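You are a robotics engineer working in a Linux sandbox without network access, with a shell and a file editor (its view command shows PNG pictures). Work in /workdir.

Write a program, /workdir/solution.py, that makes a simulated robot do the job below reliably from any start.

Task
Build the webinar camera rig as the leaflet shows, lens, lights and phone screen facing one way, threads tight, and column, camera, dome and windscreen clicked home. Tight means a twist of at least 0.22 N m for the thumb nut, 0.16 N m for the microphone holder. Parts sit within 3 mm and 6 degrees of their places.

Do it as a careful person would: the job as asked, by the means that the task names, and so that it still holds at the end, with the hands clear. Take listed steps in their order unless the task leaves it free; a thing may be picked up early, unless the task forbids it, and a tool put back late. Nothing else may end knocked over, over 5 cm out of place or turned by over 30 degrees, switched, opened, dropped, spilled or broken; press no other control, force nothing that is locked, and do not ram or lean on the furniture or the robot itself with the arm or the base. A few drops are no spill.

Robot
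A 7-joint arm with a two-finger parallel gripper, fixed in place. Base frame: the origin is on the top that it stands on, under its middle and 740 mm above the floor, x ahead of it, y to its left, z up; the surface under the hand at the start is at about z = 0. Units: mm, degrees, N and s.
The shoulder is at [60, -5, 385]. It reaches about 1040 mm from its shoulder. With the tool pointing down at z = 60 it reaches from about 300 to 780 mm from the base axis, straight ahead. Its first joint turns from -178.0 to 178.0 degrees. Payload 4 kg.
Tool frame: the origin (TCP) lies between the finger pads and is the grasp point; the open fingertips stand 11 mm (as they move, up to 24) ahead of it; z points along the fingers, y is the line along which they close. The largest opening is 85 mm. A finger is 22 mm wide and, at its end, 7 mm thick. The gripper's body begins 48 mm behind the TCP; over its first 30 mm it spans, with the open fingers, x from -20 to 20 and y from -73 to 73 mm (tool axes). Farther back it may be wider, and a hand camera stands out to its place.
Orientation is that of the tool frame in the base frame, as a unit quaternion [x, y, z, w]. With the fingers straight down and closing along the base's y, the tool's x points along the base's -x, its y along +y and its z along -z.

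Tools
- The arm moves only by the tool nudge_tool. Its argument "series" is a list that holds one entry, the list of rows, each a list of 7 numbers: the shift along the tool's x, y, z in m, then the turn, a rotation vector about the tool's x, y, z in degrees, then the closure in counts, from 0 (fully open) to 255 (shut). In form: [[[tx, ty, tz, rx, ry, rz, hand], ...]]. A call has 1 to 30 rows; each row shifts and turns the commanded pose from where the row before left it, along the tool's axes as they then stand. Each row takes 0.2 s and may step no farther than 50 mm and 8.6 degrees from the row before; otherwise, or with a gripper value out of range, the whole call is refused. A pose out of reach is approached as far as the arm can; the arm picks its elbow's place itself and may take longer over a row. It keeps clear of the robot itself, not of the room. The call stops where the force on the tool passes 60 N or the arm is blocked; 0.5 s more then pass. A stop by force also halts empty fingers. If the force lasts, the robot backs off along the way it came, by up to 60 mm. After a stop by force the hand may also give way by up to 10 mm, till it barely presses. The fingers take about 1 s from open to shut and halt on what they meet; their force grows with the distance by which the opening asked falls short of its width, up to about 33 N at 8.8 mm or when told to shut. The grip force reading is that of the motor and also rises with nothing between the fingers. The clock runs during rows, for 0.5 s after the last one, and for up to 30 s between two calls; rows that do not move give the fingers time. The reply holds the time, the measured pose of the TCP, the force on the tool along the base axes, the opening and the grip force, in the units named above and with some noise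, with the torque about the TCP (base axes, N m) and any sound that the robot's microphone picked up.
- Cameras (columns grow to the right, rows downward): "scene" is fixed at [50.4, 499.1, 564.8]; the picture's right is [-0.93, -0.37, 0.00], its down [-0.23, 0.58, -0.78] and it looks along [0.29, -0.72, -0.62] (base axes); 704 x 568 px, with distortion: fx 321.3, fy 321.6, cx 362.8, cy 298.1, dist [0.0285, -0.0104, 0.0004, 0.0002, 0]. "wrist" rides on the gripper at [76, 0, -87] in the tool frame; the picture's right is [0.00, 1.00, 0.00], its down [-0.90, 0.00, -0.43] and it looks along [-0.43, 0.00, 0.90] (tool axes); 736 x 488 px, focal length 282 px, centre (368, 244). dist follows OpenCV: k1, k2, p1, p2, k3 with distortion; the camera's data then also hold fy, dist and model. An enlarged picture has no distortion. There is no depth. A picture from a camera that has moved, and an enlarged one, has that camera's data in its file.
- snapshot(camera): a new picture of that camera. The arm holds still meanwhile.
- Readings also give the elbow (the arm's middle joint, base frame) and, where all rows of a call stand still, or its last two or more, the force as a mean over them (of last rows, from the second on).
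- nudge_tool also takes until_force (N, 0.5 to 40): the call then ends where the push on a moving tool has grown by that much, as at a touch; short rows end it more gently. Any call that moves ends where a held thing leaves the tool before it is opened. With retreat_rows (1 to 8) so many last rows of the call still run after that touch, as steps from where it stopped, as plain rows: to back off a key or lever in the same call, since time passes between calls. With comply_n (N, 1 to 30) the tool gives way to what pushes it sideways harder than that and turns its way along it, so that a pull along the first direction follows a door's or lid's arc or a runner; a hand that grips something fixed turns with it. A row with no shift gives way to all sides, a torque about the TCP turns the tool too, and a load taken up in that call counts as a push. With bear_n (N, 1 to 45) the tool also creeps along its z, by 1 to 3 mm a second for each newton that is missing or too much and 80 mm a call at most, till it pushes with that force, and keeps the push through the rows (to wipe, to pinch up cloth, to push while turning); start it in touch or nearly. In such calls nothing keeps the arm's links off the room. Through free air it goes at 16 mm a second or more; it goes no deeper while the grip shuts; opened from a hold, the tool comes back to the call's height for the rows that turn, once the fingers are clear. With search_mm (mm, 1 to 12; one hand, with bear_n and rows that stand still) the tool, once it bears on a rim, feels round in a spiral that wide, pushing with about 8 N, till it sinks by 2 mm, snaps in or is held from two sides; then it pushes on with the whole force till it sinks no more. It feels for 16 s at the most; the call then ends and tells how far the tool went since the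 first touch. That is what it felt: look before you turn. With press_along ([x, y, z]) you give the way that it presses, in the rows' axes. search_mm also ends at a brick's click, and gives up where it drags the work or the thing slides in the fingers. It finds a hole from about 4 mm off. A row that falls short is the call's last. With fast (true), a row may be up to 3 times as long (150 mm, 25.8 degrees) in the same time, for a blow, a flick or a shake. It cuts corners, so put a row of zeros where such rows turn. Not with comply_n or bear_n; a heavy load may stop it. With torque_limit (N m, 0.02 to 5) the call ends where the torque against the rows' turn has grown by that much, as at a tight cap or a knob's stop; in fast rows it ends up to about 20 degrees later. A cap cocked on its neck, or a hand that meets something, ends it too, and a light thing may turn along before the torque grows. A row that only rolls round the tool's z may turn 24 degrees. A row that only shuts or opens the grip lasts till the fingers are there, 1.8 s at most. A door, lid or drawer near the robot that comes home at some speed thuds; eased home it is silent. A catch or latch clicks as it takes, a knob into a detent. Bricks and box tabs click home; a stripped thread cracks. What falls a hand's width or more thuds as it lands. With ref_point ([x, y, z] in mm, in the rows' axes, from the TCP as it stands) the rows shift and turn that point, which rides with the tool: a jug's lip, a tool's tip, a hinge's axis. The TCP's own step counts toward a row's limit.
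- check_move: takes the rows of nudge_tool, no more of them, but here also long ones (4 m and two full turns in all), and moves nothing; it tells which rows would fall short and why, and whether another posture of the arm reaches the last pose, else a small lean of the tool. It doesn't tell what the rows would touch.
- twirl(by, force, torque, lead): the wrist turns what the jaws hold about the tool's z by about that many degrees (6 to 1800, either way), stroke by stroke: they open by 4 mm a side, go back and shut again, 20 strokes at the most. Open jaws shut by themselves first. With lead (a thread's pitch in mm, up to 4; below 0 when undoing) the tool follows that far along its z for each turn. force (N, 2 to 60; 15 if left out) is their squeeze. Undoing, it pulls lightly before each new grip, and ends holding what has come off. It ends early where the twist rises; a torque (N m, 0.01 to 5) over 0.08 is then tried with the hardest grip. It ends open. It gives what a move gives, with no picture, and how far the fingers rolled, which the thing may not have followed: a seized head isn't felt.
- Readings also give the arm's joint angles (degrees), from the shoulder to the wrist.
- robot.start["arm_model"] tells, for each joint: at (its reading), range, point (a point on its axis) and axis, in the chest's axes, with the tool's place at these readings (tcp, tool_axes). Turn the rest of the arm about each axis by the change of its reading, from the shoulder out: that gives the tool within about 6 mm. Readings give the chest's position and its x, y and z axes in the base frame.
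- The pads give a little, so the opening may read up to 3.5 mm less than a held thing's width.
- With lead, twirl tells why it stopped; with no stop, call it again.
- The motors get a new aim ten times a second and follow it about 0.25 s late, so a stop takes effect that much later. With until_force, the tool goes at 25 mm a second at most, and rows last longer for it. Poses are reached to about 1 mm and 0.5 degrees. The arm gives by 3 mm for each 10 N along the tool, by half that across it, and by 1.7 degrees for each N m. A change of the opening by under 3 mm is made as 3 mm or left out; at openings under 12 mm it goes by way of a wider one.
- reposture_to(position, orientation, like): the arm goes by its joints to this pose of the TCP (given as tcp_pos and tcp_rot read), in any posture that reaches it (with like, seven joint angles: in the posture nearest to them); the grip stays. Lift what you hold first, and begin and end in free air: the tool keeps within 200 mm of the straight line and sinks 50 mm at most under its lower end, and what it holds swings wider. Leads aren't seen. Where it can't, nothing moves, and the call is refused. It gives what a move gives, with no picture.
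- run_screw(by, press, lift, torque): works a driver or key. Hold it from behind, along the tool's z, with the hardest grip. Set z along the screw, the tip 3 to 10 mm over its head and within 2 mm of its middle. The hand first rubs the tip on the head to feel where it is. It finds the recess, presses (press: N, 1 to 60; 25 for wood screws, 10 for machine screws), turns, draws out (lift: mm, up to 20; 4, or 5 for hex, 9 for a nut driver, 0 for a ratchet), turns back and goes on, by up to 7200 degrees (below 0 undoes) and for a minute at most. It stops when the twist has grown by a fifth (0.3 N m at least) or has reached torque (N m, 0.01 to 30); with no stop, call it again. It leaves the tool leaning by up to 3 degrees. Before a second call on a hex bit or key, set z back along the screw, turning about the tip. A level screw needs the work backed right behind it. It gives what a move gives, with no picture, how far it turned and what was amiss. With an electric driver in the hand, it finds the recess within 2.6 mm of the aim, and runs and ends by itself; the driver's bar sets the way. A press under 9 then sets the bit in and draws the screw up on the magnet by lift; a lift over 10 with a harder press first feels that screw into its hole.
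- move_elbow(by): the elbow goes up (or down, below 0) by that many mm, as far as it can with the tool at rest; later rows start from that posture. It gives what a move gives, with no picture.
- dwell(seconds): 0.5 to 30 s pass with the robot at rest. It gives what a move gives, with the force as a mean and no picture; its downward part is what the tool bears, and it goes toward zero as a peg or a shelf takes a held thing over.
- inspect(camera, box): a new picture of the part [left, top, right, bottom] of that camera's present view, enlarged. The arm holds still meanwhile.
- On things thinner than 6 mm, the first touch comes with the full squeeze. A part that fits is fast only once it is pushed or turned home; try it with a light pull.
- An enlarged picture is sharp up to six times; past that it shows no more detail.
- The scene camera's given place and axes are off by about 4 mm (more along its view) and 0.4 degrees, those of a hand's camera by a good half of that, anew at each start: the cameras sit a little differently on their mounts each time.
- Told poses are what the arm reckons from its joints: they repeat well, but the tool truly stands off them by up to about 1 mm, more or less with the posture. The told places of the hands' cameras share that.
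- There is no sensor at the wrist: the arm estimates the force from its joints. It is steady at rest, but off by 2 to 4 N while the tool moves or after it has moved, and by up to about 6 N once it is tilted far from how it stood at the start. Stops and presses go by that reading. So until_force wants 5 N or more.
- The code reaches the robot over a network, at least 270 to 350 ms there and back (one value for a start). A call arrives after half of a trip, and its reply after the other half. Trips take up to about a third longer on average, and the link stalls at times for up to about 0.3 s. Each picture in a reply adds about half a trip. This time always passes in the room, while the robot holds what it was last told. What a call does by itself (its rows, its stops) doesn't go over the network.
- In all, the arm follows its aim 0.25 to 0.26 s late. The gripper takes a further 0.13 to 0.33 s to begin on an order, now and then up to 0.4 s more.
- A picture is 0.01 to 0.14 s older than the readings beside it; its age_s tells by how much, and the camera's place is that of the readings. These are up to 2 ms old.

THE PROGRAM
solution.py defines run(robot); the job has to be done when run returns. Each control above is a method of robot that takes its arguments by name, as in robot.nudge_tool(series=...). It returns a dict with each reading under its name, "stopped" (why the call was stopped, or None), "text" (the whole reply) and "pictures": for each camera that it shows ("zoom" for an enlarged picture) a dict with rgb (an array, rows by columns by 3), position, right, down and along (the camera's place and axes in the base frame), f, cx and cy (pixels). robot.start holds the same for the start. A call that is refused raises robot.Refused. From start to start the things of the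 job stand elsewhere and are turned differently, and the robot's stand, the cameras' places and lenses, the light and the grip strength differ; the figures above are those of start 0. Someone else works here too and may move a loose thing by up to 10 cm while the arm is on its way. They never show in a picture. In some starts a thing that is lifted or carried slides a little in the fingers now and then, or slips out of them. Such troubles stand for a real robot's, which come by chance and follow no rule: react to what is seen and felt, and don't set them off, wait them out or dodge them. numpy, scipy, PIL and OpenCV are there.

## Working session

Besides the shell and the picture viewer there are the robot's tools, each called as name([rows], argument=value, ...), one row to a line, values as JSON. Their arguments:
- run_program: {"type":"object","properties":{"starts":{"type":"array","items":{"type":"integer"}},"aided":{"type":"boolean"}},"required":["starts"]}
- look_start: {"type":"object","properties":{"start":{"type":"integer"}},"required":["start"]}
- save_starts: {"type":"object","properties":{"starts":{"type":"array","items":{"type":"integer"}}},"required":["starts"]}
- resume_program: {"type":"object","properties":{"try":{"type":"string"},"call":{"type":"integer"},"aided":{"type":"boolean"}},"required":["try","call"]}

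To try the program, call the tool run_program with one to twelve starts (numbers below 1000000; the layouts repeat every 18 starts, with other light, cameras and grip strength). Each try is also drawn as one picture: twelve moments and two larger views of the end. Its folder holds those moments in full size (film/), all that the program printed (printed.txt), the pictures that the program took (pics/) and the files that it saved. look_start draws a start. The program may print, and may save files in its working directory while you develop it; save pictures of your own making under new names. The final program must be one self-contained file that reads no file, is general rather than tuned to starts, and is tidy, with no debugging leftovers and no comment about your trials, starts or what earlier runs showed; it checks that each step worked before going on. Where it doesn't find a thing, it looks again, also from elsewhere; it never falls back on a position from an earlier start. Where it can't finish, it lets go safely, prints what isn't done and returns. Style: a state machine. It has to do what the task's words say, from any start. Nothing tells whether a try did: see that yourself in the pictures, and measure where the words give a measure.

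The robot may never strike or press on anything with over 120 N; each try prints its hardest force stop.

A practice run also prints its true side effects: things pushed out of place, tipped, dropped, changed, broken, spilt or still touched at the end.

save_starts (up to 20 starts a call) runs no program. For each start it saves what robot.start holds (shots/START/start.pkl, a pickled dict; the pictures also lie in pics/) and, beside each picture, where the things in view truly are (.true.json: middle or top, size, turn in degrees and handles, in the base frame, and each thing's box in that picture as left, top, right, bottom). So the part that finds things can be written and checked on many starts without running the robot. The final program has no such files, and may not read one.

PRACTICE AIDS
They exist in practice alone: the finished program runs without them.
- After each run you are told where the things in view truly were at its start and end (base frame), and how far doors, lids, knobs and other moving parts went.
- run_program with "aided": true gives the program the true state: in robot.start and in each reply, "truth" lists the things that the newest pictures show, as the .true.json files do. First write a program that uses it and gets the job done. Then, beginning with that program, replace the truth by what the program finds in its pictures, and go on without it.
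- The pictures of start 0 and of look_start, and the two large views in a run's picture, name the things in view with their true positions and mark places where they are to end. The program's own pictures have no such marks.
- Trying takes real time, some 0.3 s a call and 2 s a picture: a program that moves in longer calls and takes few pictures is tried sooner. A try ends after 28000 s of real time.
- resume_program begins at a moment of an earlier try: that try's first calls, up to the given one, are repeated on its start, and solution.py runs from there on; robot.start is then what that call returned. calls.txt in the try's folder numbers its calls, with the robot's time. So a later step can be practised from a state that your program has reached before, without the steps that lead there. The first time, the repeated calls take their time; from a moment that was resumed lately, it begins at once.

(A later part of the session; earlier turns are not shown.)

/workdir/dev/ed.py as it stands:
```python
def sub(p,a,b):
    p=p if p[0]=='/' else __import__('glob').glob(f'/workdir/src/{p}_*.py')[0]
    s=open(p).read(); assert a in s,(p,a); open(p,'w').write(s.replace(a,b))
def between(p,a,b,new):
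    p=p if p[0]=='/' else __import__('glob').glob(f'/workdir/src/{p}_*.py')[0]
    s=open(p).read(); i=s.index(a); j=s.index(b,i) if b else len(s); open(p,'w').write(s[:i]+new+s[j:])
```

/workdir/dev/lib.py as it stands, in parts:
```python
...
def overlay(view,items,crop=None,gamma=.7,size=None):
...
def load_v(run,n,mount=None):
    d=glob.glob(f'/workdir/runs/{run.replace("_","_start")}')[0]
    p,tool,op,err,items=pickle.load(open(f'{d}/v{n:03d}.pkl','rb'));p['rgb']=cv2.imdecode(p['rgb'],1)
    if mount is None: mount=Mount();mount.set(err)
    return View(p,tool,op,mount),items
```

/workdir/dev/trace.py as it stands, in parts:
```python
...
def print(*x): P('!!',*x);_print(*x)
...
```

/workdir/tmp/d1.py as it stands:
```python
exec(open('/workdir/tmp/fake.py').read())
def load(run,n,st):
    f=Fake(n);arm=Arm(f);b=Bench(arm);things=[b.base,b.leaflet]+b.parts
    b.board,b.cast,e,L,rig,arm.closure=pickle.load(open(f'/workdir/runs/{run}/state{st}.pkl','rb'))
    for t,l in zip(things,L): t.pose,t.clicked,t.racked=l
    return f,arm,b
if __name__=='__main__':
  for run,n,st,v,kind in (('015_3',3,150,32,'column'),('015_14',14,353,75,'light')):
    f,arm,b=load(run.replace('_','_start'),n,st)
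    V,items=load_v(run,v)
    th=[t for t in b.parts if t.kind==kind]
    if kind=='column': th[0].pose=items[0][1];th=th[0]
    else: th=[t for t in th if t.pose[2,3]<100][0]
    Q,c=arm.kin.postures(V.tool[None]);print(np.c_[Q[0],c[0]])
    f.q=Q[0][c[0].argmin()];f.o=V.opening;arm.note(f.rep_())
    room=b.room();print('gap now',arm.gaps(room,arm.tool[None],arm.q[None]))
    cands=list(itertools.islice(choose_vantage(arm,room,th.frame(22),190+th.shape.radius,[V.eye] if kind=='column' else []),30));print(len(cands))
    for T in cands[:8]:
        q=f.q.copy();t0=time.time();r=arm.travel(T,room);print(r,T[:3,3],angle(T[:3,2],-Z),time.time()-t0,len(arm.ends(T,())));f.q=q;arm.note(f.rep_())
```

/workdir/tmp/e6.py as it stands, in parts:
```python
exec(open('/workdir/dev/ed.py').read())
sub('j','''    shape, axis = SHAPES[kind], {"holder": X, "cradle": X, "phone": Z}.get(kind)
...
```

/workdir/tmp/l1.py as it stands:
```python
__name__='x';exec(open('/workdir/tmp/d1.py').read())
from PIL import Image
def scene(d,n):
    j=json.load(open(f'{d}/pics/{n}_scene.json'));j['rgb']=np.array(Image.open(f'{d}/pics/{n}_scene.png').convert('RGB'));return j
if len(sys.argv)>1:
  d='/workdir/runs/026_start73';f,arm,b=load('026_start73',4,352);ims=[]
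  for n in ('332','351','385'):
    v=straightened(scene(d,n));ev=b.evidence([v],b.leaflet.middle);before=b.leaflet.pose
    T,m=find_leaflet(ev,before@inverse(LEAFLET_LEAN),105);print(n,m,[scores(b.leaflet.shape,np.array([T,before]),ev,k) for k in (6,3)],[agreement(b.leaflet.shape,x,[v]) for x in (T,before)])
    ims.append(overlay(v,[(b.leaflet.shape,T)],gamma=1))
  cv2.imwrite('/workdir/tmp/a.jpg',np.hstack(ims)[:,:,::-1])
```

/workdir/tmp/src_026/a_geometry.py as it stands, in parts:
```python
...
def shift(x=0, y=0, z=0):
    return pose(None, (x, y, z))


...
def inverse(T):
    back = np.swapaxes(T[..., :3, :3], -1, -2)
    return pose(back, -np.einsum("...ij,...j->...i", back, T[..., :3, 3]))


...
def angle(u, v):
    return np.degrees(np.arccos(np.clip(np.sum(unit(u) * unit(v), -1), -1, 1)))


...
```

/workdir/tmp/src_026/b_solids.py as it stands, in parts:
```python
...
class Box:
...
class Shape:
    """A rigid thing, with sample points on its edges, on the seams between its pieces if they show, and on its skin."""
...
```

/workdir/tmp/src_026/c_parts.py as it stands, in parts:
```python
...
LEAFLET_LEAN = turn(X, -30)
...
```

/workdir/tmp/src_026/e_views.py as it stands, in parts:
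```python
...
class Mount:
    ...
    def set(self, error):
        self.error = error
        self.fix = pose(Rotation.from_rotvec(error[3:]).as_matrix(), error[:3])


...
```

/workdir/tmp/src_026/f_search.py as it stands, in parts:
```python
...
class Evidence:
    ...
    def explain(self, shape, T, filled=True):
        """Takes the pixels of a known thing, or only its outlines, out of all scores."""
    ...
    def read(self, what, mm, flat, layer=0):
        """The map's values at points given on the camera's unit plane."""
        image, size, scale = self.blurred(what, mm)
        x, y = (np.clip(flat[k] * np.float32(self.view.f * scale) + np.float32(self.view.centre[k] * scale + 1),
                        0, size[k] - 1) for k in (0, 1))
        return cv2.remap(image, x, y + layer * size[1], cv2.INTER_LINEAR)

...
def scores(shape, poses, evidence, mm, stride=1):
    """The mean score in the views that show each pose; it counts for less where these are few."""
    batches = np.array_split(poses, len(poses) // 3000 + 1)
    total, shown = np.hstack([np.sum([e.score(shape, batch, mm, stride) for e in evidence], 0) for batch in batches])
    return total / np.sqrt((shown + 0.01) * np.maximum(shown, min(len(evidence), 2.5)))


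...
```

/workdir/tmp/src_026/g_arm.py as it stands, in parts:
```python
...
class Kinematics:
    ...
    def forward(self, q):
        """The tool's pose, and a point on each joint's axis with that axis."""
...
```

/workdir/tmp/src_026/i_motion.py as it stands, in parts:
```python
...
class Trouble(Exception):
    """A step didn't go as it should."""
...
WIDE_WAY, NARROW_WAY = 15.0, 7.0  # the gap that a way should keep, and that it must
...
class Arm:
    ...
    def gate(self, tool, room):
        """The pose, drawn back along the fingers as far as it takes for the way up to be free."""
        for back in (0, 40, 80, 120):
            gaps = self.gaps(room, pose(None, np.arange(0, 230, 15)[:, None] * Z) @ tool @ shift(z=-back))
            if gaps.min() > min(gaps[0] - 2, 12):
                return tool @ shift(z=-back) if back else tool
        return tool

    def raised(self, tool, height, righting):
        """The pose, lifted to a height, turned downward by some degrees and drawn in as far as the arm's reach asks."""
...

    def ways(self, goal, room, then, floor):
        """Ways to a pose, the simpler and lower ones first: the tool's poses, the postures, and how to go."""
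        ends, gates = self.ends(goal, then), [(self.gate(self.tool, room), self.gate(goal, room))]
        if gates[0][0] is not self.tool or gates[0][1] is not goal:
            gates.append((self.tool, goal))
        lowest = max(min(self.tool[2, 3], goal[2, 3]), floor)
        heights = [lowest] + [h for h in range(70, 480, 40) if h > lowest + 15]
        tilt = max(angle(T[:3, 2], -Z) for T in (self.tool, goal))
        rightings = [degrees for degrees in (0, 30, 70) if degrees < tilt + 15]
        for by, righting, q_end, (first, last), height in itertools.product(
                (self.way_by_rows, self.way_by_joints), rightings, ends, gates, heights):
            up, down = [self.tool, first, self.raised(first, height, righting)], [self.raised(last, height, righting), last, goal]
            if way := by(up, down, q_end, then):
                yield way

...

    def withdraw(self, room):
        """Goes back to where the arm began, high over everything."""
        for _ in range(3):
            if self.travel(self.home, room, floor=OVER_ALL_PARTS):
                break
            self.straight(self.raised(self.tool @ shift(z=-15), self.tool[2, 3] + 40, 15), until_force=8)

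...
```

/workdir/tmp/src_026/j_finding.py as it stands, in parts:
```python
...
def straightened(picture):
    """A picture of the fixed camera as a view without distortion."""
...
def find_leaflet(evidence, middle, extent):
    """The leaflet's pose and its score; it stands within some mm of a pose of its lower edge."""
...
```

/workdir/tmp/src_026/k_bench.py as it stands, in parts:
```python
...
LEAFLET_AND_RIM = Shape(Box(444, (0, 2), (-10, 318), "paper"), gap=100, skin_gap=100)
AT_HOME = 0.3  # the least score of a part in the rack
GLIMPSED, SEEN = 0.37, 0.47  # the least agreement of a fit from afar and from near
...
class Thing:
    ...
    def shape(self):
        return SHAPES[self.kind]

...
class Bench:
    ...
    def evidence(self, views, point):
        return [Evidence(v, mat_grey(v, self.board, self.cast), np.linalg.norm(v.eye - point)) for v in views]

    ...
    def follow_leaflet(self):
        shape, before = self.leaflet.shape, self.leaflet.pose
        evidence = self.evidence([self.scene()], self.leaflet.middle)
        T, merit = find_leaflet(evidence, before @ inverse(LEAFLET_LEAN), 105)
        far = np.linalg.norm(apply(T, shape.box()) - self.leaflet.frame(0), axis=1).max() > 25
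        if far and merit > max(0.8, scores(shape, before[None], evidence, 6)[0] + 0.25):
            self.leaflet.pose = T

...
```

View /workdir/tmp/a.jpg

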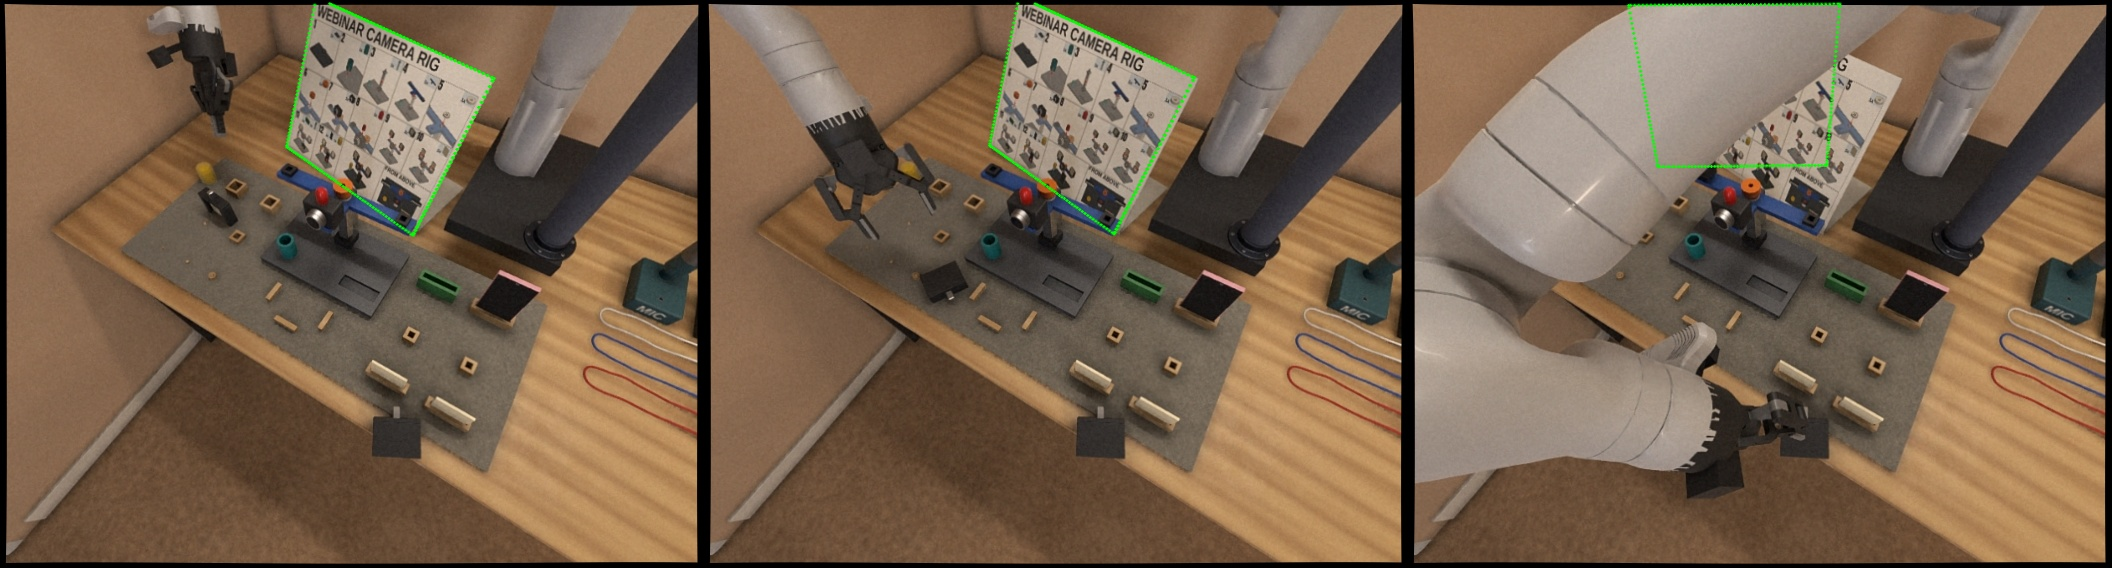

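```bash
cd /workdir && export OMP_NUM_THREADS=1; cat > tmp/e7.py <<'EOF'
exec(open('/workdir/dev/ed.py').read())
sub('k','''        evidence = self.evidence([self.scene()], self.leaflet.middle)
''','''        evidence, joints = self.evidence([self.scene()], self.leaflet.middle), self.arm.kin.forward(self.arm.q)[1]
        for point in np.linspace(joints[[0, 1, 3, 5]], joints[[1, 3, 5, 6]], 8).reshape(-1, 3):
            evidence[0].explain(ARM_PIECE, shift(*point))
''')
sub('k','''AT_HOME = 0.3''','''ARM_PIECE = Shape(Box(100, 100, (-50, 50), "robot"), gap=50, skin_gap=50)
AT_HOME = 0.3''')
between('i','    def ways(self','    def withdraw','''    def ways(self, goal, room, then, floor, ends):
        """Ways to a pose, the simpler and lower ones first: the tool's poses, the postures, how to go, and to which end."""
        gates = [(self.gate(self.tool, room), self.gate(goal, room))]
        if gates[0][0] is not self.tool or gates[0][1] is not goal:
            gates.append((self.tool, goal))
        lowest = max(min(self.tool[2, 3], goal[2, 3]), floor)
        heights = [lowest] + [h for h in range(70, 480, 40) if h > lowest + 15]
        tilt = max(angle(T[:3, 2], -Z) for T in (self.tool, goal))
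        rightings = [degrees for degrees in (0, 30, 70) if degrees < tilt + 15]
        for by, righting, end, (first, last), height in itertools.product(
                (self.way_by_rows, self.way_by_joints), rightings, range(len(ends)), gates, heights):
            up, down = [self.tool, first, self.raised(first, height, righting)], [self.raised(last, height, righting), last, goal]
            if way := by(up, down, ends[end], then):
                yield *way, end

    def travel(self, goal, room, then=(), floor=0):
        """Goes to a pose, in a posture that also serves the path `then`: by the first wide way, else by the widest."""
        ends = self.ends(goal, then)
        while True:
            widest, go, taken = NARROW_WAY, None, None
            for tools, postures, going, end in self.ways(goal, room, then, floor, ends):
                width = self.width(room, tools, postures)
                if width > widest + (go is not None):
                    widest, go, taken = width, going, end
                if widest > WIDE_WAY - 1:
                    break
            if go is None:
                return False
            if go():
                break
            del ends[taken]
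        self.wary = bool(self.reply["stopped"]) or np.linalg.norm(goal[:3, 3] - self.tool[:3, 3]) > 6
        if self.wary:
            raise Trouble(f"the arm fell short on its way ({self.reply['stopped']})")
        return True

''')
EOF
python3 tmp/e7.py; python3 --version; cat > tmp/l2.py <<'EOF'
import sys;sys.argv=['x'];exec(open('/workdir/tmp/l1.py').read())
d='/workdir/runs/026_start73';f,arm,b=load('026_start73',4,352);print(arm.kin.forward(arm.q)[1].round())
V,_=load_v('026_73',76);Q,c=arm.kin.postures(V.tool[None]);ims=[]
for j in np.argsort(c[0])[:3]:
    arm.q=Q[0][j];v=straightened(scene(d,'385'));ev=b.evidence([v],b.leaflet.middle);joints=arm.kin.forward(arm.q)[1]
    for point in np.linspace(joints[[0, 1, 3, 5]], joints[[1, 3, 5, 6]], 8).reshape(-1, 3): ev[0].explain(ARM_PIECE, shift(*point))
    before=b.leaflet.pose;T,m=find_leaflet(ev,before@inverse(LEAFLET_LEAN),105);print(arm.q,m,scores(b.leaflet.shape,np.array([T,before]),ev,6))
    im=overlay(v,[(b.leaflet.shape,T)],gamma=1);mask=cv2.resize(ev[0].open[1:-1,1:-1],im.shape[1::-1]);im[...,0]=im[...,0]*(.4+.6*mask);ims.append(im)
cv2.imwrite('/workdir/tmp/a.jpg',np.hstack(ims)[:,:,::-1])
EOF
timeout 200 python3 tmp/l2.py
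```

```text
Python 3.13.15
[[ 60.   0. 256.]
 [ 59.  -5. 385.]
 [168. -28. 563.]
 [275. -39. 745.]
 [422. 100. 692.]
 [498. 168. 665.]
 [498. 167. 497.]]
[  78.1    71.41   -0.     34.62  -22.92   90.42 -118.75] 0.611529 [0.61 0.61]
[  82.07   71.93   15.76   34.62  -36.91   92.96 -114.33] 0.46346936 [0.49 0.41]
[  74.13   71.93  -15.76   34.62   -8.79   89.03 -123.65] 0.66065073 [0.65 0.67]
```

View /workdir/tmp/a.jpg

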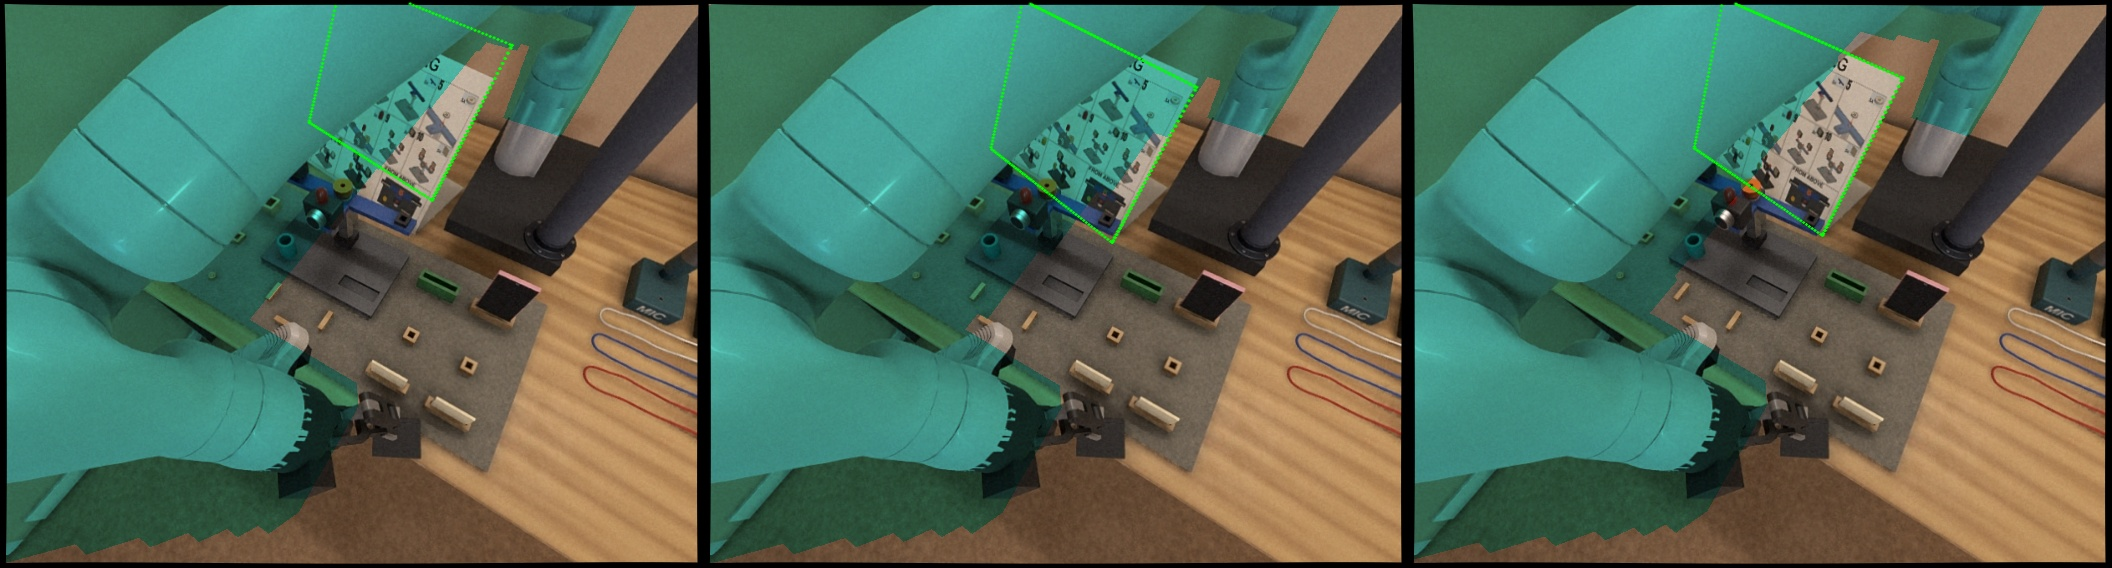

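```bash
cd /workdir && cat src/a_geometry.py src/d_hand.py; sed -n 1,94p src/e_views.py; cat dev/build.py; awk 'length>125 {print FILENAME": "FNR": "length}' src/*.py | wc -l; awk 'length>120' src/*.py | wc -l; python3 -m pyflakes solution.py 2>&1 | head -5
```

```text
import collections
import copy
import functools
import itertools
import re

import cv2
import numpy as np
from scipy.spatial import KDTree
from scipy.spatial.transform import Rotation

# ---------------------------------------------------------------- geometry
# Poses are 4x4 matrices, lengths are in mm, angles in degrees.

X, Y, Z = np.eye(3)
CORNERS = np.array(list(itertools.product((-1, 1), repeat=3)))


def unit(v):
    return v / np.maximum(np.linalg.norm(v, axis=-1, keepdims=True), 1e-9)


def pose(rot=None, pos=(0, 0, 0)):
    rot = np.eye(3) if rot is None else np.asarray(rot)
    pos = np.asarray(pos, float)
    out = np.zeros(np.broadcast_shapes(rot.shape[:-2], pos.shape[:-1]) + (4, 4))
    out[..., :3, :3], out[..., :3, 3], out[..., 3, 3] = rot, pos, 1
    return out


def shift(x=0, y=0, z=0):
    return pose(None, (x, y, z))


def turn(axis, degrees):
    vec = np.asarray(degrees, float)[..., None] * axis
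    return pose(Rotation.from_rotvec(vec.reshape(-1, 3), degrees=True).as_matrix().reshape(vec.shape + (3,)))


def inverse(T):
    back = np.swapaxes(T[..., :3, :3], -1, -2)
    return pose(back, -np.einsum("...ij,...j->...i", back, T[..., :3, 3]))


def apply(T, points):
    return np.asarray(points, float) @ np.swapaxes(T[..., :3, :3], -1, -2) + (
        T[:3, 3] if T.ndim == 2 else T[..., None, :3, 3])


def moved(T, by):
    out = T.copy()
    out[..., :3, 3] += by
    return out


def turned_about(T, point, rotvec):
    """T, turned by a rotation vector (radians) about a point."""
    rot = Rotation.from_rotvec(rotvec).as_matrix()
    return pose(rot, point - np.einsum("...ij,...j->...i", rot, point)) @ T


def angle(u, v):
    return np.degrees(np.arccos(np.clip(np.sum(unit(u) * unit(v), -1), -1, 1)))


def turn_between(A, B):
    trace = np.sum(A[..., :3, :3] * B[..., :3, :3], (-1, -2))
    return np.degrees(np.arccos(np.clip((trace - 1) / 2, -1, 1)))


def swing(u, v):
    """The shortest rotation vector that takes direction u to direction v."""
    axis = np.cross(u, v)
    if np.linalg.norm(axis) < 1e-6:
        axis = np.cross(u, [0.36, 0.48, 0.8])
    return unit(axis) * np.radians(angle(u, v))


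def blend(A, B, shares):
    shares = np.asarray(shares, float)[:, None]
    vec = Rotation.from_matrix(A[:3, :3].T @ B[:3, :3]).as_rotvec()
    return pose(A[:3, :3] @ Rotation.from_rotvec(shares * vec).as_matrix(),
                A[:3, 3] + shares * (B[:3, 3] - A[:3, 3]))


def sphere_points(count):
    k = np.arange(count) + 0.5
    z, phi = 1 - 2 * k / count, k * np.pi * (1 + 5 ** 0.5)
    return np.stack([np.sqrt(1 - z * z) * np.cos(phi), np.sqrt(1 - z * z) * np.sin(phi), z], 1)


def ramp(values, low, high):
    return np.clip((values - low) / (high - low), 0, 1)


def spread(low, high, gap, least=1):
    count = max(least, int(round((high - low) / gap)))
    return low + (np.arange(count) + 0.5) / count * (high - low)


# -------------------------------------------------------------------- hand

FULL_OPENING = 85.0
EYE = shift(76, 0, -87) @ turn(Y, -25.55) @ turn(Z, 90)


def fingertip(opening):
    """How far the fingertips stand ahead of the TCP; the linkage swings them forward as it shuts."""
    return np.sqrt(57.15 ** 2 - (opening / 2 - 5.5) ** 2) - 33


def finger_boxes(opening):
    half, tip = opening / 2, fingertip(opening)
    boxes = []
    for side in (1, -1):
        for width, inner, outer, back, front in ((22, 0, 7.5, -38, 0), (22, 0, 13.5, -42, -5), (34, -2, 32, -56, -41)):
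            boxes.append(Box(width, sorted((side * (half + inner), side * (half + outer))),
                             (tip + back, tip + front), "hand"))
    return boxes + [Box(40, 2 * min(73, half + 52), (tip - 72, tip - 56), "hand"),
                    Box(40, 146, (-100, tip - 72), "hand")]


BODY_BOXES = [Box(78, 84, (-205, -97), "hand"), Box(92, 92, (-330, -205), "hand"),
              Box((-58, -28), 44, (-136, -84), "hand"), Box((30, 102), 30, (-132, -83), "hand"),
              Box((30, 84), 96, (-177, -137), "hand")]


def screening_boxes(opening):
    """What of the hand stands in its camera's way: between the knuckles there is a gap."""
    tip, inner = fingertip(opening), np.clip(opening / 2 - 2, 1, 12)
    return finger_boxes(opening)[:-2] + [Box(40, 146, (-100, tip - 68), "hand")] + [
        Box(40, span, (tip - 72, tip - 56), "hand") for span in ((inner, 73), (-73, -inner))]


@functools.cache
def fingers(opening):
    return Shape(*screening_boxes(opening), gap=30, skin_gap=60)


class PadLines:
    """The lines of the fully open fingers that stand out in the hand camera's pictures."""

    ENDS = np.array([[(-11, 42.5, -25), (-11, 42.5, 4)], [(-6, 42.5, 10.2), (5, 42.5, 10.2)],
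                     [(11, 43, 6.4), (11, 48, 6.4)], [(11, 43.8, -26), (11, 43.8, 4)],
                     [(11, 49, -26), (11, 49, -4)], [(11, 44.5, -27.3), (11, 48.3, -27.3)]])

    def __init__(self):
        ends = np.concatenate([self.ENDS, self.ENDS * (1, -1, 1)]) + (0.7, 0, -0.1)
        self.edge = np.concatenate([np.linspace(a, b, 10) for a, b in ends])
        self.tangent = np.repeat(unit(ends[:, 1] - ends[:, 0]), 10, 0)


# ------------------------------------------------------------------- views

class Mount:
    """What the hand camera's told place is off by, in its own axes."""

    def __init__(self):
        self.error = np.zeros(6)
        self.fix = np.eye(4)

    def set(self, error):
        self.error = error
        self.fix = pose(Rotation.from_rotvec(error[3:]).as_matrix(), error[:3])


class View:
    def __init__(self, picture, tool, opening, mount):
        axes = np.column_stack([picture["right"], picture["down"], picture["along"]])
        self.told = pose(Rotation.from_matrix(axes).as_matrix(), picture["position"])
        self.tool, self.opening, self.mount = tool, opening, mount
        if tool is not None:
            self.tool = pose(self.told[:3, :3] @ EYE[:3, :3].T, tool[:3, 3])
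            self.told = self.tool @ EYE
        self.f, self.centre = picture["f"], np.array([picture["cx"], picture["cy"]]) - 0.5
        self.rgb = np.ascontiguousarray(picture["rgb"], np.uint8)
        self.size = np.array(self.rgb.shape[1::-1])
        self.cache, self.known_crests = {}, {}

    @property
    def camera(self):
        return self.told @ self.mount.fix

    @property
    def eye(self):
        return self.camera[:3, 3]

    def project(self, points):
        camera = self.camera
        local = (points - camera[:3, 3]) @ camera[:3, :3]
        depth = np.maximum(local[..., 2], 1e-3)
        return local[..., :2] * (self.f / depth)[..., None] + self.centre, depth

    def rays(self, pixels):
        flat = (pixels - self.centre) / self.f
        return np.concatenate([flat, np.ones_like(flat[..., :1])], -1) @ self.camera[:3, :3].T

    def on_plane(self, pixels, height):
        rays = self.rays(pixels)
        return self.eye + rays * ((height - self.eye[2]) / np.minimum(rays[..., 2:], -1e-3))

    def in_frame(self, pixels, border=3):
        return np.all((pixels > border) & (pixels < self.size - 1 - border), -1)

    def shows(self, points, blockers=(), finger_margin=1.5):
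        """Which points lie in the picture, with neither the fingers nor a blocker in front."""
        seen = self.in_frame(self.project(points)[0])
        hand = [] if self.tool is None or self.opening is None else [(fingers(round(self.opening)), self.tool, finger_margin)]
        eye = self.eye
        for shape, T, grow in hand + [(*b, -0.3) for b in blockers]:
            middle = apply(T, shape.middle)
            share = np.clip((middle - eye) @ (points - eye).T / np.sum(np.square(points - eye), 1), 0, 1)
            index = np.flatnonzero(seen & (np.linalg.norm(eye + share[:, None] * (points - eye) - middle, axis=1) < shape.radius + 2))
            if len(index):
                back = inverse(T)
                seen[index] = ~shape.hides(apply(back, points[index]), apply(back, eye), grow)
        return seen

    def free(self):
        """A mask of the pixels that the hand doesn't cover."""
        mask = np.ones(self.rgb.shape[:2], np.float32)
        for box in screening_boxes(self.opening) if self.tool is not None else ():
            corners = apply(self.tool, box.corners(1.5))
            cv2.fillConvexPoly(mask, cv2.convexHull(np.clip(self.project(corners)[0], -3e4, 3e4).astype(np.int32)), 0)
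        return mask

    def tones(self, level):
        """The picture on a scale that evens out bright and dark edges, halved `level` times."""
        if level not in self.cache:
            if level == 0:
                self.cache[0] = cv2.GaussianBlur(np.log(self.rgb.astype(np.float32) + 30), (0, 0), 0.7)
            else:
                self.cache[level] = cv2.pyrDown(self.tones(level - 1))
        return self.cache[level]

    def level_for(self, distance):
        return int(np.clip(np.log2(self.f / distance / 1.4), 0, 2))

    def edges(self, level, over_grain=False):
        """Thin edges as vectors of twice their angle, so that texture cancels out when blurred."""
        tones = self.tones(level)
        self.cache.clear()
        dx, dy = (cv2.Sobel(tones, -1, *order, scale=1 / 8) for order in ((1, 0), (0, 1)))
        dx, dy = (2 * d - d.mean(-1, keepdims=True) for d in (dx, dy))
        field = np.dstack([np.mean(dx * dx - dy * dy, -1), np.mean(2 * dx * dy, -1)])
import glob,sys
s=''.join(open(f).read() for f in sorted(glob.glob('/workdir/src/[a-y]_*.py')))
for f in sys.argv[1:]: s+=open(f).read()
open('/workdir/solution.py','w').write(s); compile(s,'s','exec'); print(s.count('\n'),'lines')
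17
57
python3.13: No module named pyflakes
```

```bash
cd /workdir && cat src/b_solids.py; python3 - <<'EOF'
import re,glob
s=''.join(open(f).read() for f in sorted(glob.glob('/workdir/src/[a-y]_*.py')))
names=set(re.findall(r'(?:def|class) (\w+)',s))|set(re.findall(r'\b[A-Z][A-Z_]{2,}\b',s))|set(re.findall(r'self\.(\w+)',s))
print([n for n in names if len(re.findall(r'\b'+n+r'\b',s))<2 and not n.startswith('__')])
EOF
```

```text
# ------------------------------------------------------------------ solids
# A shape is made of boxes and turned bodies; those without paint are holes.

class Box:
    def __init__(self, x, y, z, paint=None):
        spans = [(-s / 2, s / 2) if np.isscalar(s) else s for s in (x, y, z)]
        self.low, self.high = np.array(spans, float).T
        self.paint = paint

    def at(self, x=0, y=0):
        low, high = self.low + (x, y, 0), self.high + (x, y, 0)
        return Box(*zip(low, high), self.paint)

    def corners(self, margin=0.0):
        return (self.low + self.high) / 2 + ((self.high - self.low) / 2 + margin) * CORNERS

    def inside(self, p):
        return np.all((p > self.low) & (p < self.high), -1)

    def planes(self):
        return np.vstack([np.eye(3), -np.eye(3)]), np.r_[self.high, -self.low]

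    def edges(self, gap):
        """Runs of edge points: place, tangent, and the two facets' normals if the edge is smooth."""
        for k in range(3):
            i, j = (k + 1) % 3, (k + 2) % 3
            for a, b in itertools.product((self.low, self.high), repeat=2):
                along = spread(self.low[k], self.high[k], gap, 2)
                points = np.outer(along, np.eye(3)[k])
                points[:, i], points[:, j] = a[i], b[j]
                yield points, np.eye(3)[k], np.zeros(3), np.zeros(3)

    def skin(self, gap):
        for k in range(3):
            for side, sign in ((self.low, -1), (self.high, 1)):
                axes = [[side[k]] if i == k else spread(self.low[i], self.high[i], gap) for i in range(3)]
                yield np.array(list(itertools.product(*axes))), sign * np.eye(3)[k]


class RoundedBox(Box):
    ARC = np.radians(np.arange(0, 91, 15))

    def __init__(self, x, y, z, radius, paint):
        super().__init__(x, y, z, paint)
        self.radius, self.core = radius, Box(*zip(self.low + radius, self.high - radius))

    def inside(self, p):
        return np.linalg.norm(p - np.clip(p, self.core.low, self.core.high), axis=-1) < self.radius

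    def planes(self):
        normals = unit(np.array([n for n in itertools.product((-1, 0, 1), repeat=3) if any(n)]))
        return normals, np.max(normals @ self.core.corners().T, 1) + self.radius - 0.2 * (np.abs(normals).max(1) < 1)

    def edges(self, gap):
        """The lines along each rounding that may be its outline, and its crest."""
        for points, tangent, _, _ in self.core.edges(gap):
            sides = np.diag(np.sign(points[0] - (self.low + self.high) / 2))[tangent == 0]
            for phi in self.ARC:
                left, out, right = (np.array([np.cos(a), np.sin(a)]) @ sides for a in phi + self.ARC[1] * np.arange(-0.5, 1, 0.5))
                yield points + self.radius * out, tangent, left, right
            yield points + self.radius * unit(sides.sum(0)), tangent, sides[0], -sides[1]


class Lathe:
    FACETS = 40

    def __init__(self, profile, paint=None, place=None):
        self.radii, self.heights = np.array(profile, float).T
        self.paint = paint
        self.place = np.eye(4) if place is None else place
        self.back = np.linalg.inv(self.place)

    def mapped(self, T):
        return Lathe(list(zip(self.radii, self.heights)), self.paint, T @ self.place)

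    def at(self, x=0, y=0):
        return self.mapped(shift(x, y))

    def inside(self, p):
        p = apply(self.back, p)
        return np.hypot(p[..., 0], p[..., 1]) < np.interp(p[..., 2], self.heights, self.radii, -1, -1)

    def ring(self, radius, height, phi):
        phi, radius, height = np.broadcast_arrays(phi, radius, height)
        return np.stack([radius * np.cos(phi), radius * np.sin(phi), height], -1).reshape(-1, 3)

    def bands(self):
        for k in range(len(self.radii) - 1):
            r, z = self.radii[k:k + 2], self.heights[k:k + 2]
            yield r, z, unit(np.array([z[1] - z[0], r[0] - r[1]])), np.hypot(r[1] - r[0], z[1] - z[0])

    def normals(self, normal, phi):
        return unit(self.ring(*normal, phi) @ self.back[:3, :3])

    def planes(self):
        phi = np.arange(20) * np.pi / 10
        normals, offsets = [np.array([Z, -Z])], [[self.heights[-1], -self.heights[0]]]
        for r, z, normal, _ in self.bands():
            normals.append(self.ring(*normal, phi))
            offsets.append(np.full(20, normal @ (0.99 * r[0], z[0])))
        normals = np.vstack(normals) @ self.back[:3, :3]
        return normals, np.concatenate(offsets) + normals @ self.place[:3, 3]

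    def edges(self, gap):
        rot = self.place[:3, :3].T
        for radius, height in zip(self.radii, self.heights):
            if radius > 1:
                phi = spread(0, 2 * np.pi, gap / radius, 16)
                yield (apply(self.place, self.ring(radius, height, phi)),
                       unit(self.ring(1, 0, phi + np.pi / 2) @ rot), np.zeros(3), np.zeros(3))
        if self.paint:
            phi, half = spread(0, 2 * np.pi, 2 * np.pi / self.FACETS), np.pi / self.FACETS
            for r, z, normal, length in self.bands():
                for s in spread(0, 1, gap / length):
                    yield (apply(self.place, self.ring(np.interp(s, (0, 1), r), np.interp(s, (0, 1), z), phi)),
                           unit(self.ring(-normal[1], normal[0], phi) @ rot),
                           self.normals(normal, phi - half), self.normals(normal, phi + half))

    def skin(self, gap):
        for r, z, normal, length in self.bands():
            for s in spread(0, 1, gap / length):
                radius = np.interp(s, (0, 1), r)
                phi = spread(0, 2 * np.pi, gap / radius, 8)
                yield apply(self.place, self.ring(radius, np.interp(s, (0, 1), z), phi)), self.normals(normal, phi)
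        for end, sign in ((0, -1), (-1, 1)):
            for radius in spread(0, self.radii[end], gap):
                phi = spread(0, 2 * np.pi, gap / max(radius, 0.1), 4)
                yield apply(self.place, self.ring(radius, self.heights[end], phi)), self.normals((0, sign), phi)


def rod(radius, low, high, paint=None, place=None):
    return Lathe([(radius, low), (radius, high)], paint, place)


def gather(runs):
    runs = [np.broadcast_arrays(*run) for run in runs]
    return [np.concatenate(column) for column in zip(*runs)]


class Hulls:
    """Convex pieces, each given by the planes that bound it."""

    def __init__(self, pieces):
        planes = [piece.planes() for piece in pieces]
        self.normals, self.offsets = (np.concatenate(column) for column in zip(*planes))
        self.starts = np.cumsum([0] + [len(offsets) for _, offsets in planes])[:-1]

    def distance(self, points):
        return np.maximum.reduceat(points @ self.normals.T - self.offsets, self.starts, axis=-1).min(-1)

    def crossings(self, points, eye, grow):
        """At what share of its way to the eye the line from each point enters and leaves each piece."""
        rate = (eye - points) @ self.normals.T
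        rate[np.abs(rate) < 1e-9] = 1e-9
        crossing = (self.offsets + grow - points @ self.normals.T) / rate
        enter = np.maximum.reduceat(np.where(rate < 0, crossing, 0), self.starts, axis=1)
        leave = np.minimum.reduceat(np.where(rate > 0, crossing, 1), self.starts, axis=1)
        return np.maximum(enter, 0), np.minimum(leave, 1)


class Shape:
    """A rigid thing, with sample points on its edges, on the seams between its pieces if they show, and on its skin."""

    def __init__(self, *pieces, gap=2.0, skin_gap=4.0, seams=False):
        self.pieces, self.gap, self.skin_gap, self.seams = pieces, gap, skin_gap, seams
        self.solids = [piece for piece in pieces if piece.paint]
        self.round = all(isinstance(piece, Lathe) for piece in pieces)
        self.paints = list(dict.fromkeys(piece.paint for piece in self.solids))
        holes = [piece for piece in pieces if not piece.paint]
        self.body, self.holes = Hulls(self.solids), Hulls(holes) if holes else None
        self.sample_edges(gap)
        self.sample_skin(skin_gap)
        self.outlines = [gather(piece.edges(1000))[0] if isinstance(piece, Lathe) else piece.corners() for piece in self.solids]
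        self.cloud = np.vstack([self.skin, self.edge[~self.smooth][::2]])
        self.low, self.high = self.edge.min(0), self.edge.max(0)
        self.middle = (self.low + self.high) / 2
        self.radius = np.linalg.norm(self.edge - self.middle, axis=1).max()

    def box(self, margin=0.0):
        """The corners of a box round the shape."""
        return self.middle + (self.high - self.middle + margin) * CORNERS

    def squashed(self, direction, width):
        """A turned body as it looks when it is pressed to some width along a direction."""
        share = width / np.ptp(self.edge @ direction)
        scale = shift(*self.middle) @ pose(np.eye(3) + (share - 1) * np.outer(direction, direction)) @ shift(*-self.middle)
        return Shape(*(piece.mapped(scale) for piece in self.pieces), seams=self.seams)

    def paint_at(self, p, by_piece=False):
        """At each point the number of its paint or piece, from 1 on, or 0 in the air."""
        found = np.zeros(p.shape[:-1], int)
        for k, piece in enumerate(self.pieces):
            found[piece.inside(p)] = (k if by_piece else self.paints.index(piece.paint)) + 1 if piece.paint else 0
        return found

    def sample_edges(self, gap):
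        point, tangent, left, right = gather(run for piece in self.pieces for run in piece.edges(gap))
        across = unit(np.cross(tangent, [0.36, 0.48, 0.8]))
        phi = np.arange(24)[:, None, None] * np.pi / 12 + 0.1
        round_it = self.paint_at(point + 0.2 * (np.cos(phi) * across + np.sin(phi) * np.cross(tangent, across)), self.seams)
        filled = np.sum(round_it > 0, 0)
        mixed = np.any((round_it > 0) & (round_it != round_it.max(0)), 0)
        smooth = np.any(left != 0, 1)
        keep = (filled > 0) & (filled < 24) & (smooth | mixed | (np.abs(filled - 12) > 1))
        if self.seams:
            keep &= np.isin(np.arange(len(point)), np.unique(np.hstack([point, tangent]).round(1), True, axis=0)[1])
        self.edge, self.tangent, self.smooth = point[keep], tangent[keep], smooth[keep]
        self.left, self.right = left[keep], right[keep]

    def sample_skin(self, gap):
        point, normal, paint = gather((p, n, np.full((1, 3), self.paints.index(piece.paint) + 1))
                                      for piece in self.solids for p, n in piece.skin(gap))
        keep = (self.paint_at(point + 0.2 * normal) == 0) & (self.paint_at(point - 0.2 * normal) == paint[:, 0])
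        self.skin, self.skin_normal, self.skin_paint = point[keep], normal[keep], paint[keep, 0] - 1

    def hides(self, points, eye, grow=-0.25):
        """Whether the shape stands between each point and the eye."""
        enter, leave = self.body.crossings(points, eye, grow)
        blocked = enter < leave
        if self.holes:
            first, last = (share[:, None] for share in self.holes.crossings(points, eye, 0.25))
            blocked &= ~np.any((first <= enter[..., None]) & (last >= leave[..., None]), 2)
        return blocked.any(1)

    def hits(self, points, eye):
        """Where the lines from the eye to the points meet the shape, and whether that is well within a plain face."""
        enter, leave = self.body.crossings(points, eye, -0.7)
        share = np.where(enter < leave, leave, -1).max(1)
        places = points + share[:, None] * (eye - points)
        plain = [k + 1 for k, paint in enumerate(self.paints) if paint != "lamp"]
        return places, (share > 0) & np.isin(self.paint_at(places), plain)

    def edges_seen(self, eye):
        ray = eye - self.edge
        outline = np.sum(self.left * ray, 1) * np.sum(self.right * ray, 1) <= 0
        index = np.flatnonzero(outline)
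        return index[~self.hides(self.edge[index], eye)]

    def skin_seen(self, eye):
        index = np.flatnonzero(np.sum(self.skin_normal * unit(eye - self.skin), 1) > 0.2)
        return index[~self.hides(self.skin[index], eye)]

    def looks(self):
        """For each of SIGHTS, equally many seen points on edges and skin, and how much of each is seen."""
        rows = []
        for sight in SIGHTS:
            eye = self.middle + sight * max(350, 5 * self.radius)
            edge, skin = self.edges_seen(eye), self.skin_seen(eye)
            length = np.linalg.norm(np.cross(self.tangent[edge], sight), axis=1)
            area = np.maximum(self.skin_normal[skin] @ sight, 0)
            edge, skin = edge[drawn(length, 120)], skin[drawn(area, 90)]
            rows.append((self.edge[edge], self.tangent[edge], self.skin[skin], self.skin_paint[skin],
                         length.sum(), area.sum()))
        edge, tangent, skin, paint, length, area = (np.array(column, np.float32) for column in zip(*rows))
        return edge, tangent, skin, paint, length / length.mean(), area / area.mean()


SIGHTS = sphere_points(140)


def drawn(weights, count):
    """So many indices, spread evenly by weight."""
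    return np.searchsorted(np.cumsum(weights), spread(0, weights.sum(), weights.sum() / count))


['TCP', 'MORPH_CLOSE']
```

```bash
cd /workdir && awk 'length>120 {print substr(FILENAME,5,1)": "$0}' src/*.py; grep -n "merit" src/k_bench.py
```

```text
b:                 left, out, right = (np.array([np.cos(a), np.sin(a)]) @ sides for a in phi + self.ARC[1] * np.arange(-0.5, 1, 0.5))
b:         self.outlines = [gather(piece.edges(1000))[0] if isinstance(piece, Lathe) else piece.corners() for piece in self.solids]
b:         scale = shift(*self.middle) @ pose(np.eye(3) + (share - 1) * np.outer(direction, direction)) @ shift(*-self.middle)
b:         round_it = self.paint_at(point + 0.2 * (np.cos(phi) * across + np.sin(phi) * np.cross(tangent, across)), self.seams)
c:     "windscreen": Shape(rod(18, 0, 28, "yellow"), Lathe([(18, 28), (16, 36), (9.7, 40.5), (7.5, 41.3), (0.5, 42)], "yellow"),
e:         hand = [] if self.tool is None or self.opening is None else [(fingers(round(self.opening)), self.tool, finger_margin)]
e:             index = np.flatnonzero(seen & (np.linalg.norm(eye + share[:, None] * (points - eye) - middle, axis=1) < shape.radius + 2))
e:             drift = np.r_[centre - apply(guess, pivot), Rotation.from_matrix(T[:3, :3] @ guess[:3, :3].T).as_rotvec(), 0]
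e:     mount, pads, priors = views[0].mount, PadLines(), (leeway([1.5, 1.5, 3], 0.25), leeway([50, 50, 0.7], [0.08, 0.08, 9]))
f:     marks = apply(poses[order], np.array([shape.middle, shape.middle + Z * shape.radius, shape.middle + Y * shape.radius]))
f:         young = moved(turned_about(parents, apply(parents, shape.middle[None])[:, 0], steps[:, 3:] * 1.4 / shape.radius),
g:                                  np.radians(angle(rest[..., 2], Z)), -np.arctan2(rest[..., 2, 1], -rest[..., 2, 0])], -1))
i:         """Ways to a pose, the simpler and lower ones first: the tool's poses, the postures, how to go, and to which end."""
i:             up, down = [self.tool, first, self.raised(first, height, righting)], [self.raised(last, height, righting), last, goal]
i:             return self.glide([*thinned(path, *((35, 7) if self.load else (48, 8.4))), down[-1], down[-1]], **self.caution())
i:     cost = costs.min(1) + np.square(angle(sight, Z) / (45 if earlier else 22)) + np.square(angle(tools[:, :3, 2], -Z) / 70)
j:             cells = np.clip(((points[:, :2] - self.CORNER) / self.CELL).round().astype(int), 0, np.array(self.SIZE[::-1]) - 1)
j:                             for group, count in ((poses[upright][:1000], 8), (poses[~upright][:4000], 28)) if len(group)])
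j:     rivals = distinct(shape, poses[merits > merits.max() - 0.4], merits[merits > merits.max() - 0.4], 6, 0.2 * shape.radius)
j:     T = fits[np.argmax(supports(shape, fits, views, blockers) + 0.25 * rate(fits, 1.5) + 0.6 * explained / (lengths.mean() + 10))]
j:     T = refine(shape, right_way_round(kind, T, evidence, blockers)[0], views, (1, 0.7), leeway(1.5, 4), blockers=blockers)
j:     return lambda poses, blur: scores(shape, poses, evidence, blur) - relief.misfit(shape, poses) + 0.02 * poses[:, 2, 2]
j:         boards, merits = evolve(SHAPES["base"], np.array([near] * 4), rate, [(6, 9), (6, 6), *COARSE_TO_FINE], ON_THE_LEVEL)
j:     spots = np.array([(x, y, 25) for x in range(-900, 901, 10) for y in range(-900, 901, 10) if 200 < np.hypot(x, y) < 950])
j:     boards, merits = evolve(SHAPES["base"], boards, rate, [(9, 9), (9, 7), (6, 6), (6, 4), (4, 4), (4, 3)], ON_THE_LEVEL)
k:           (Shape(Box(560, (0, 30), (0, 300), "any"), gap=20, skin_gap=20), LEAFLET_PLACE @ shift(0, -15) @ LEAFLET_LEAN)]
k:         views, start = [straightened(pictures["scene"]), View(pictures["wrist"], arm.tool, arm.opening, arm.mount)], arm.tool
k:                 wide.append(self.go_and_look(unseen, apply(self.board @ LEAFLET_PLACE, CORNERS * (330, 90, 120) + (0, 50, 120)), 480))
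k:         self.leaflet.pose = refine(self.leaflet.shape, rough, views + wide, (12, 8, 5, 3), leeway([15, 15, 4], [2, 2, 5]))
k:         evidence = {side: self.evidence(views, apply(self.board, (*ZONES[side][0], 20))) for side, views in seen.items()}
k:             for shape, T in [(MAT, self.board), (STAND, np.eye(4)), (LEAFLET_AND_RIM, self.leaflet.pose), *self.standing(*but)]:
k:         spots = spots[((np.abs(behind[:, 0]) > 210) | (behind[:, 1] < 0)) & (STAND.body.distance(spots * (1, 1, 0) + Z) > 5)]
k:         T, thing.merit = max((search(thing.kind, evidence, self.relief(thing, level), spots, homes, self.standing(thing))
k:                     sure = thing.merit > SEEN + 0.08 and right_way_round(thing.kind, T, evidence, self.standing(thing))[1]
k:         return refine(group, np.eye(4), [view], (2.5, 1.5, 1, 0.7), leeway([1, 1, 0.3], [0.1, 0.1, 0.4]), blockers=blockers)
k:                 thing.pose, thing.views = right_way_round(thing.kind, T, self.evidence(views, T[:3, 3]), others)[0], views
k:         thing.pose = refine(thing.shape, thing.pose, thing.views, (1, 0.7), leeway([0.7, 0.7, 0.15], [0.5, 0.5, 2]), seat,
l:         spans = [[0] if k == axis else spread(-s / 2, s / 2, np.clip(s / 16, 1, 2.5)) for k, s in enumerate(box.high - box.low)]
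l:     "crossbar": (130, 360, [Pinch(0, 40, (-75, -15), (0, 10)), Pinch(1, (20, 75), 30, (0, 10)), Pinch(1, (-75, -20), 30, (0, 10))]),
l:     "light": (80, 360, [Pinch(0, 74, 24, (17, 73)), Pinch(1, 36, (-2, 12), (25, 73)), Pinch(2, (7, 37), 24, (17, 73), 1),
l:         deepest = np.array([0, cloud[:, 2].max() - tip - 1.25])  # the grid includes the grasp that just clears the ground
l:         lever = HANDLING[kind][0] * np.linalg.norm(spots + centre - heart, axis=1) + 150 * np.abs((spots + centre - axis) @ across)
l:         cost += np.square(np.maximum(7 + centre[:, 1] - tip, 0) / 4) + np.square(np.maximum(tip - centre[:, 1] - 15, 0) / 5)
l:             near = points[np.all(np.abs(points - middle - (low + high) / 2) < half + (high - low) / 2 + enough, 1)] - middle
l:         starts = evolve(shape, starts, lambda tried, blur: scores(shape, tried, [evidence], blur), COARSE_TO_FINE, freedom)[0]
l:             postures, strains = self.kin.postures(np.concatenate([tools, moved(tools, (self.rise + 6) * Z), tools @ BACK]))
l: RESTS = {"holder": [Z, X], "column": tilts(86.3), "crossbar": [Z], "washer": [Z], "nut": [Z, X], "camera": [Z, -Y, X, -X],
l:         cost = handy + np.square(np.maximum(1 - level.min(1) / 25, 0)) + 8 * np.mean(np.square(np.maximum(1 - room / 50, 0)), 1)
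l:             if all(np.linalg.norm(spot - other) > 110 for other in chosen) and relief.under((spot + footprint)[None], flat).min() > 3:
l:         return Site(step.kind, moved(self.goal, lowest * Z), step.depth + HOVER - lowest, room, self.arm, ((RELEASE, 0),))
l:         for rest in self.rests(turn(Z, np.arange(-60, 61, 30)) @ pose(self.part.pose[:3, :3]), self.room(later=True), askew=True):
l:         near = [t for t in others if min(np.linalg.norm(t.middle - p) for p in (self.part.middle, self.goal[:3, 3])) < 170]
l:         anyhow = np.reshape(self.rest_poses(turn(Z, np.arange(0, 360, 45)) @ turn(Y, 180) @ pose(held[:3, :3])), (-1, 4, 4))
n:         for T in itertools.islice(planner.placings(self.held, poses, move.end_slack, 1.5 * (np.arange(len(poses)) > 0)), 4):
n:         """Pushes a part that has caught on its way in; if it won't sink, feels round for the hole and squares it again."""
n:         if entered and not step.twist and (height > 2.5 or (step.click and not part.clicked)) and self.may_try("presses"):
n:         if not entered or height > 2.5 or (sway(part.shape, seat, part.pose) > 2 and not step.click and self.may_try("rightings")):
97:            self.board, merit = find_board(views)
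98:            if merit > 1.2:
136:        T, merit = find_leaflet(evidence, before @ inverse(LEAFLET_LEAN), 105)
138:        if far and merit > max(0.8, scores(shape, before[None], evidence, 6)[0] + 0.25):
166:            merits = scores(shape, np.array(homes), evidence, 1.5)
167:            if merits.max() > AT_HOME:
168:                thing.pose, thing.merit, thing.racked = homes[merits.argmax()], merits.max(), True
173:        T, thing.merit = max((search(thing.kind, evidence, self.relief(thing, level), spots, homes, self.standing(thing))
177:        if thing.merit > GLIMPSED:
191:                    T, thing.merit = search(thing.kind, evidence, relief, spots, [guess], self.standing(thing))
192:                    sure = thing.merit > SEEN + 0.08 and right_way_round(thing.kind, T, evidence, self.standing(thing))[1]
193:                    if sure or thing.merit < GLIMPSED:
195:            if thing.merit > SEEN:
205:        thing.merit = agreement(thing.shape, T, [view], others)
206:        if thing.merit < GLIMPSED or np.linalg.norm(apply(T, thing.shape.middle) - thing.middle) > 4:
229:            T, merit = best_fit(shape, seated, starts, views, prior, SLIGHT_LEAD, others, foot)
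230:            thing.merit = merit
231:            if merit > SEEN:
```

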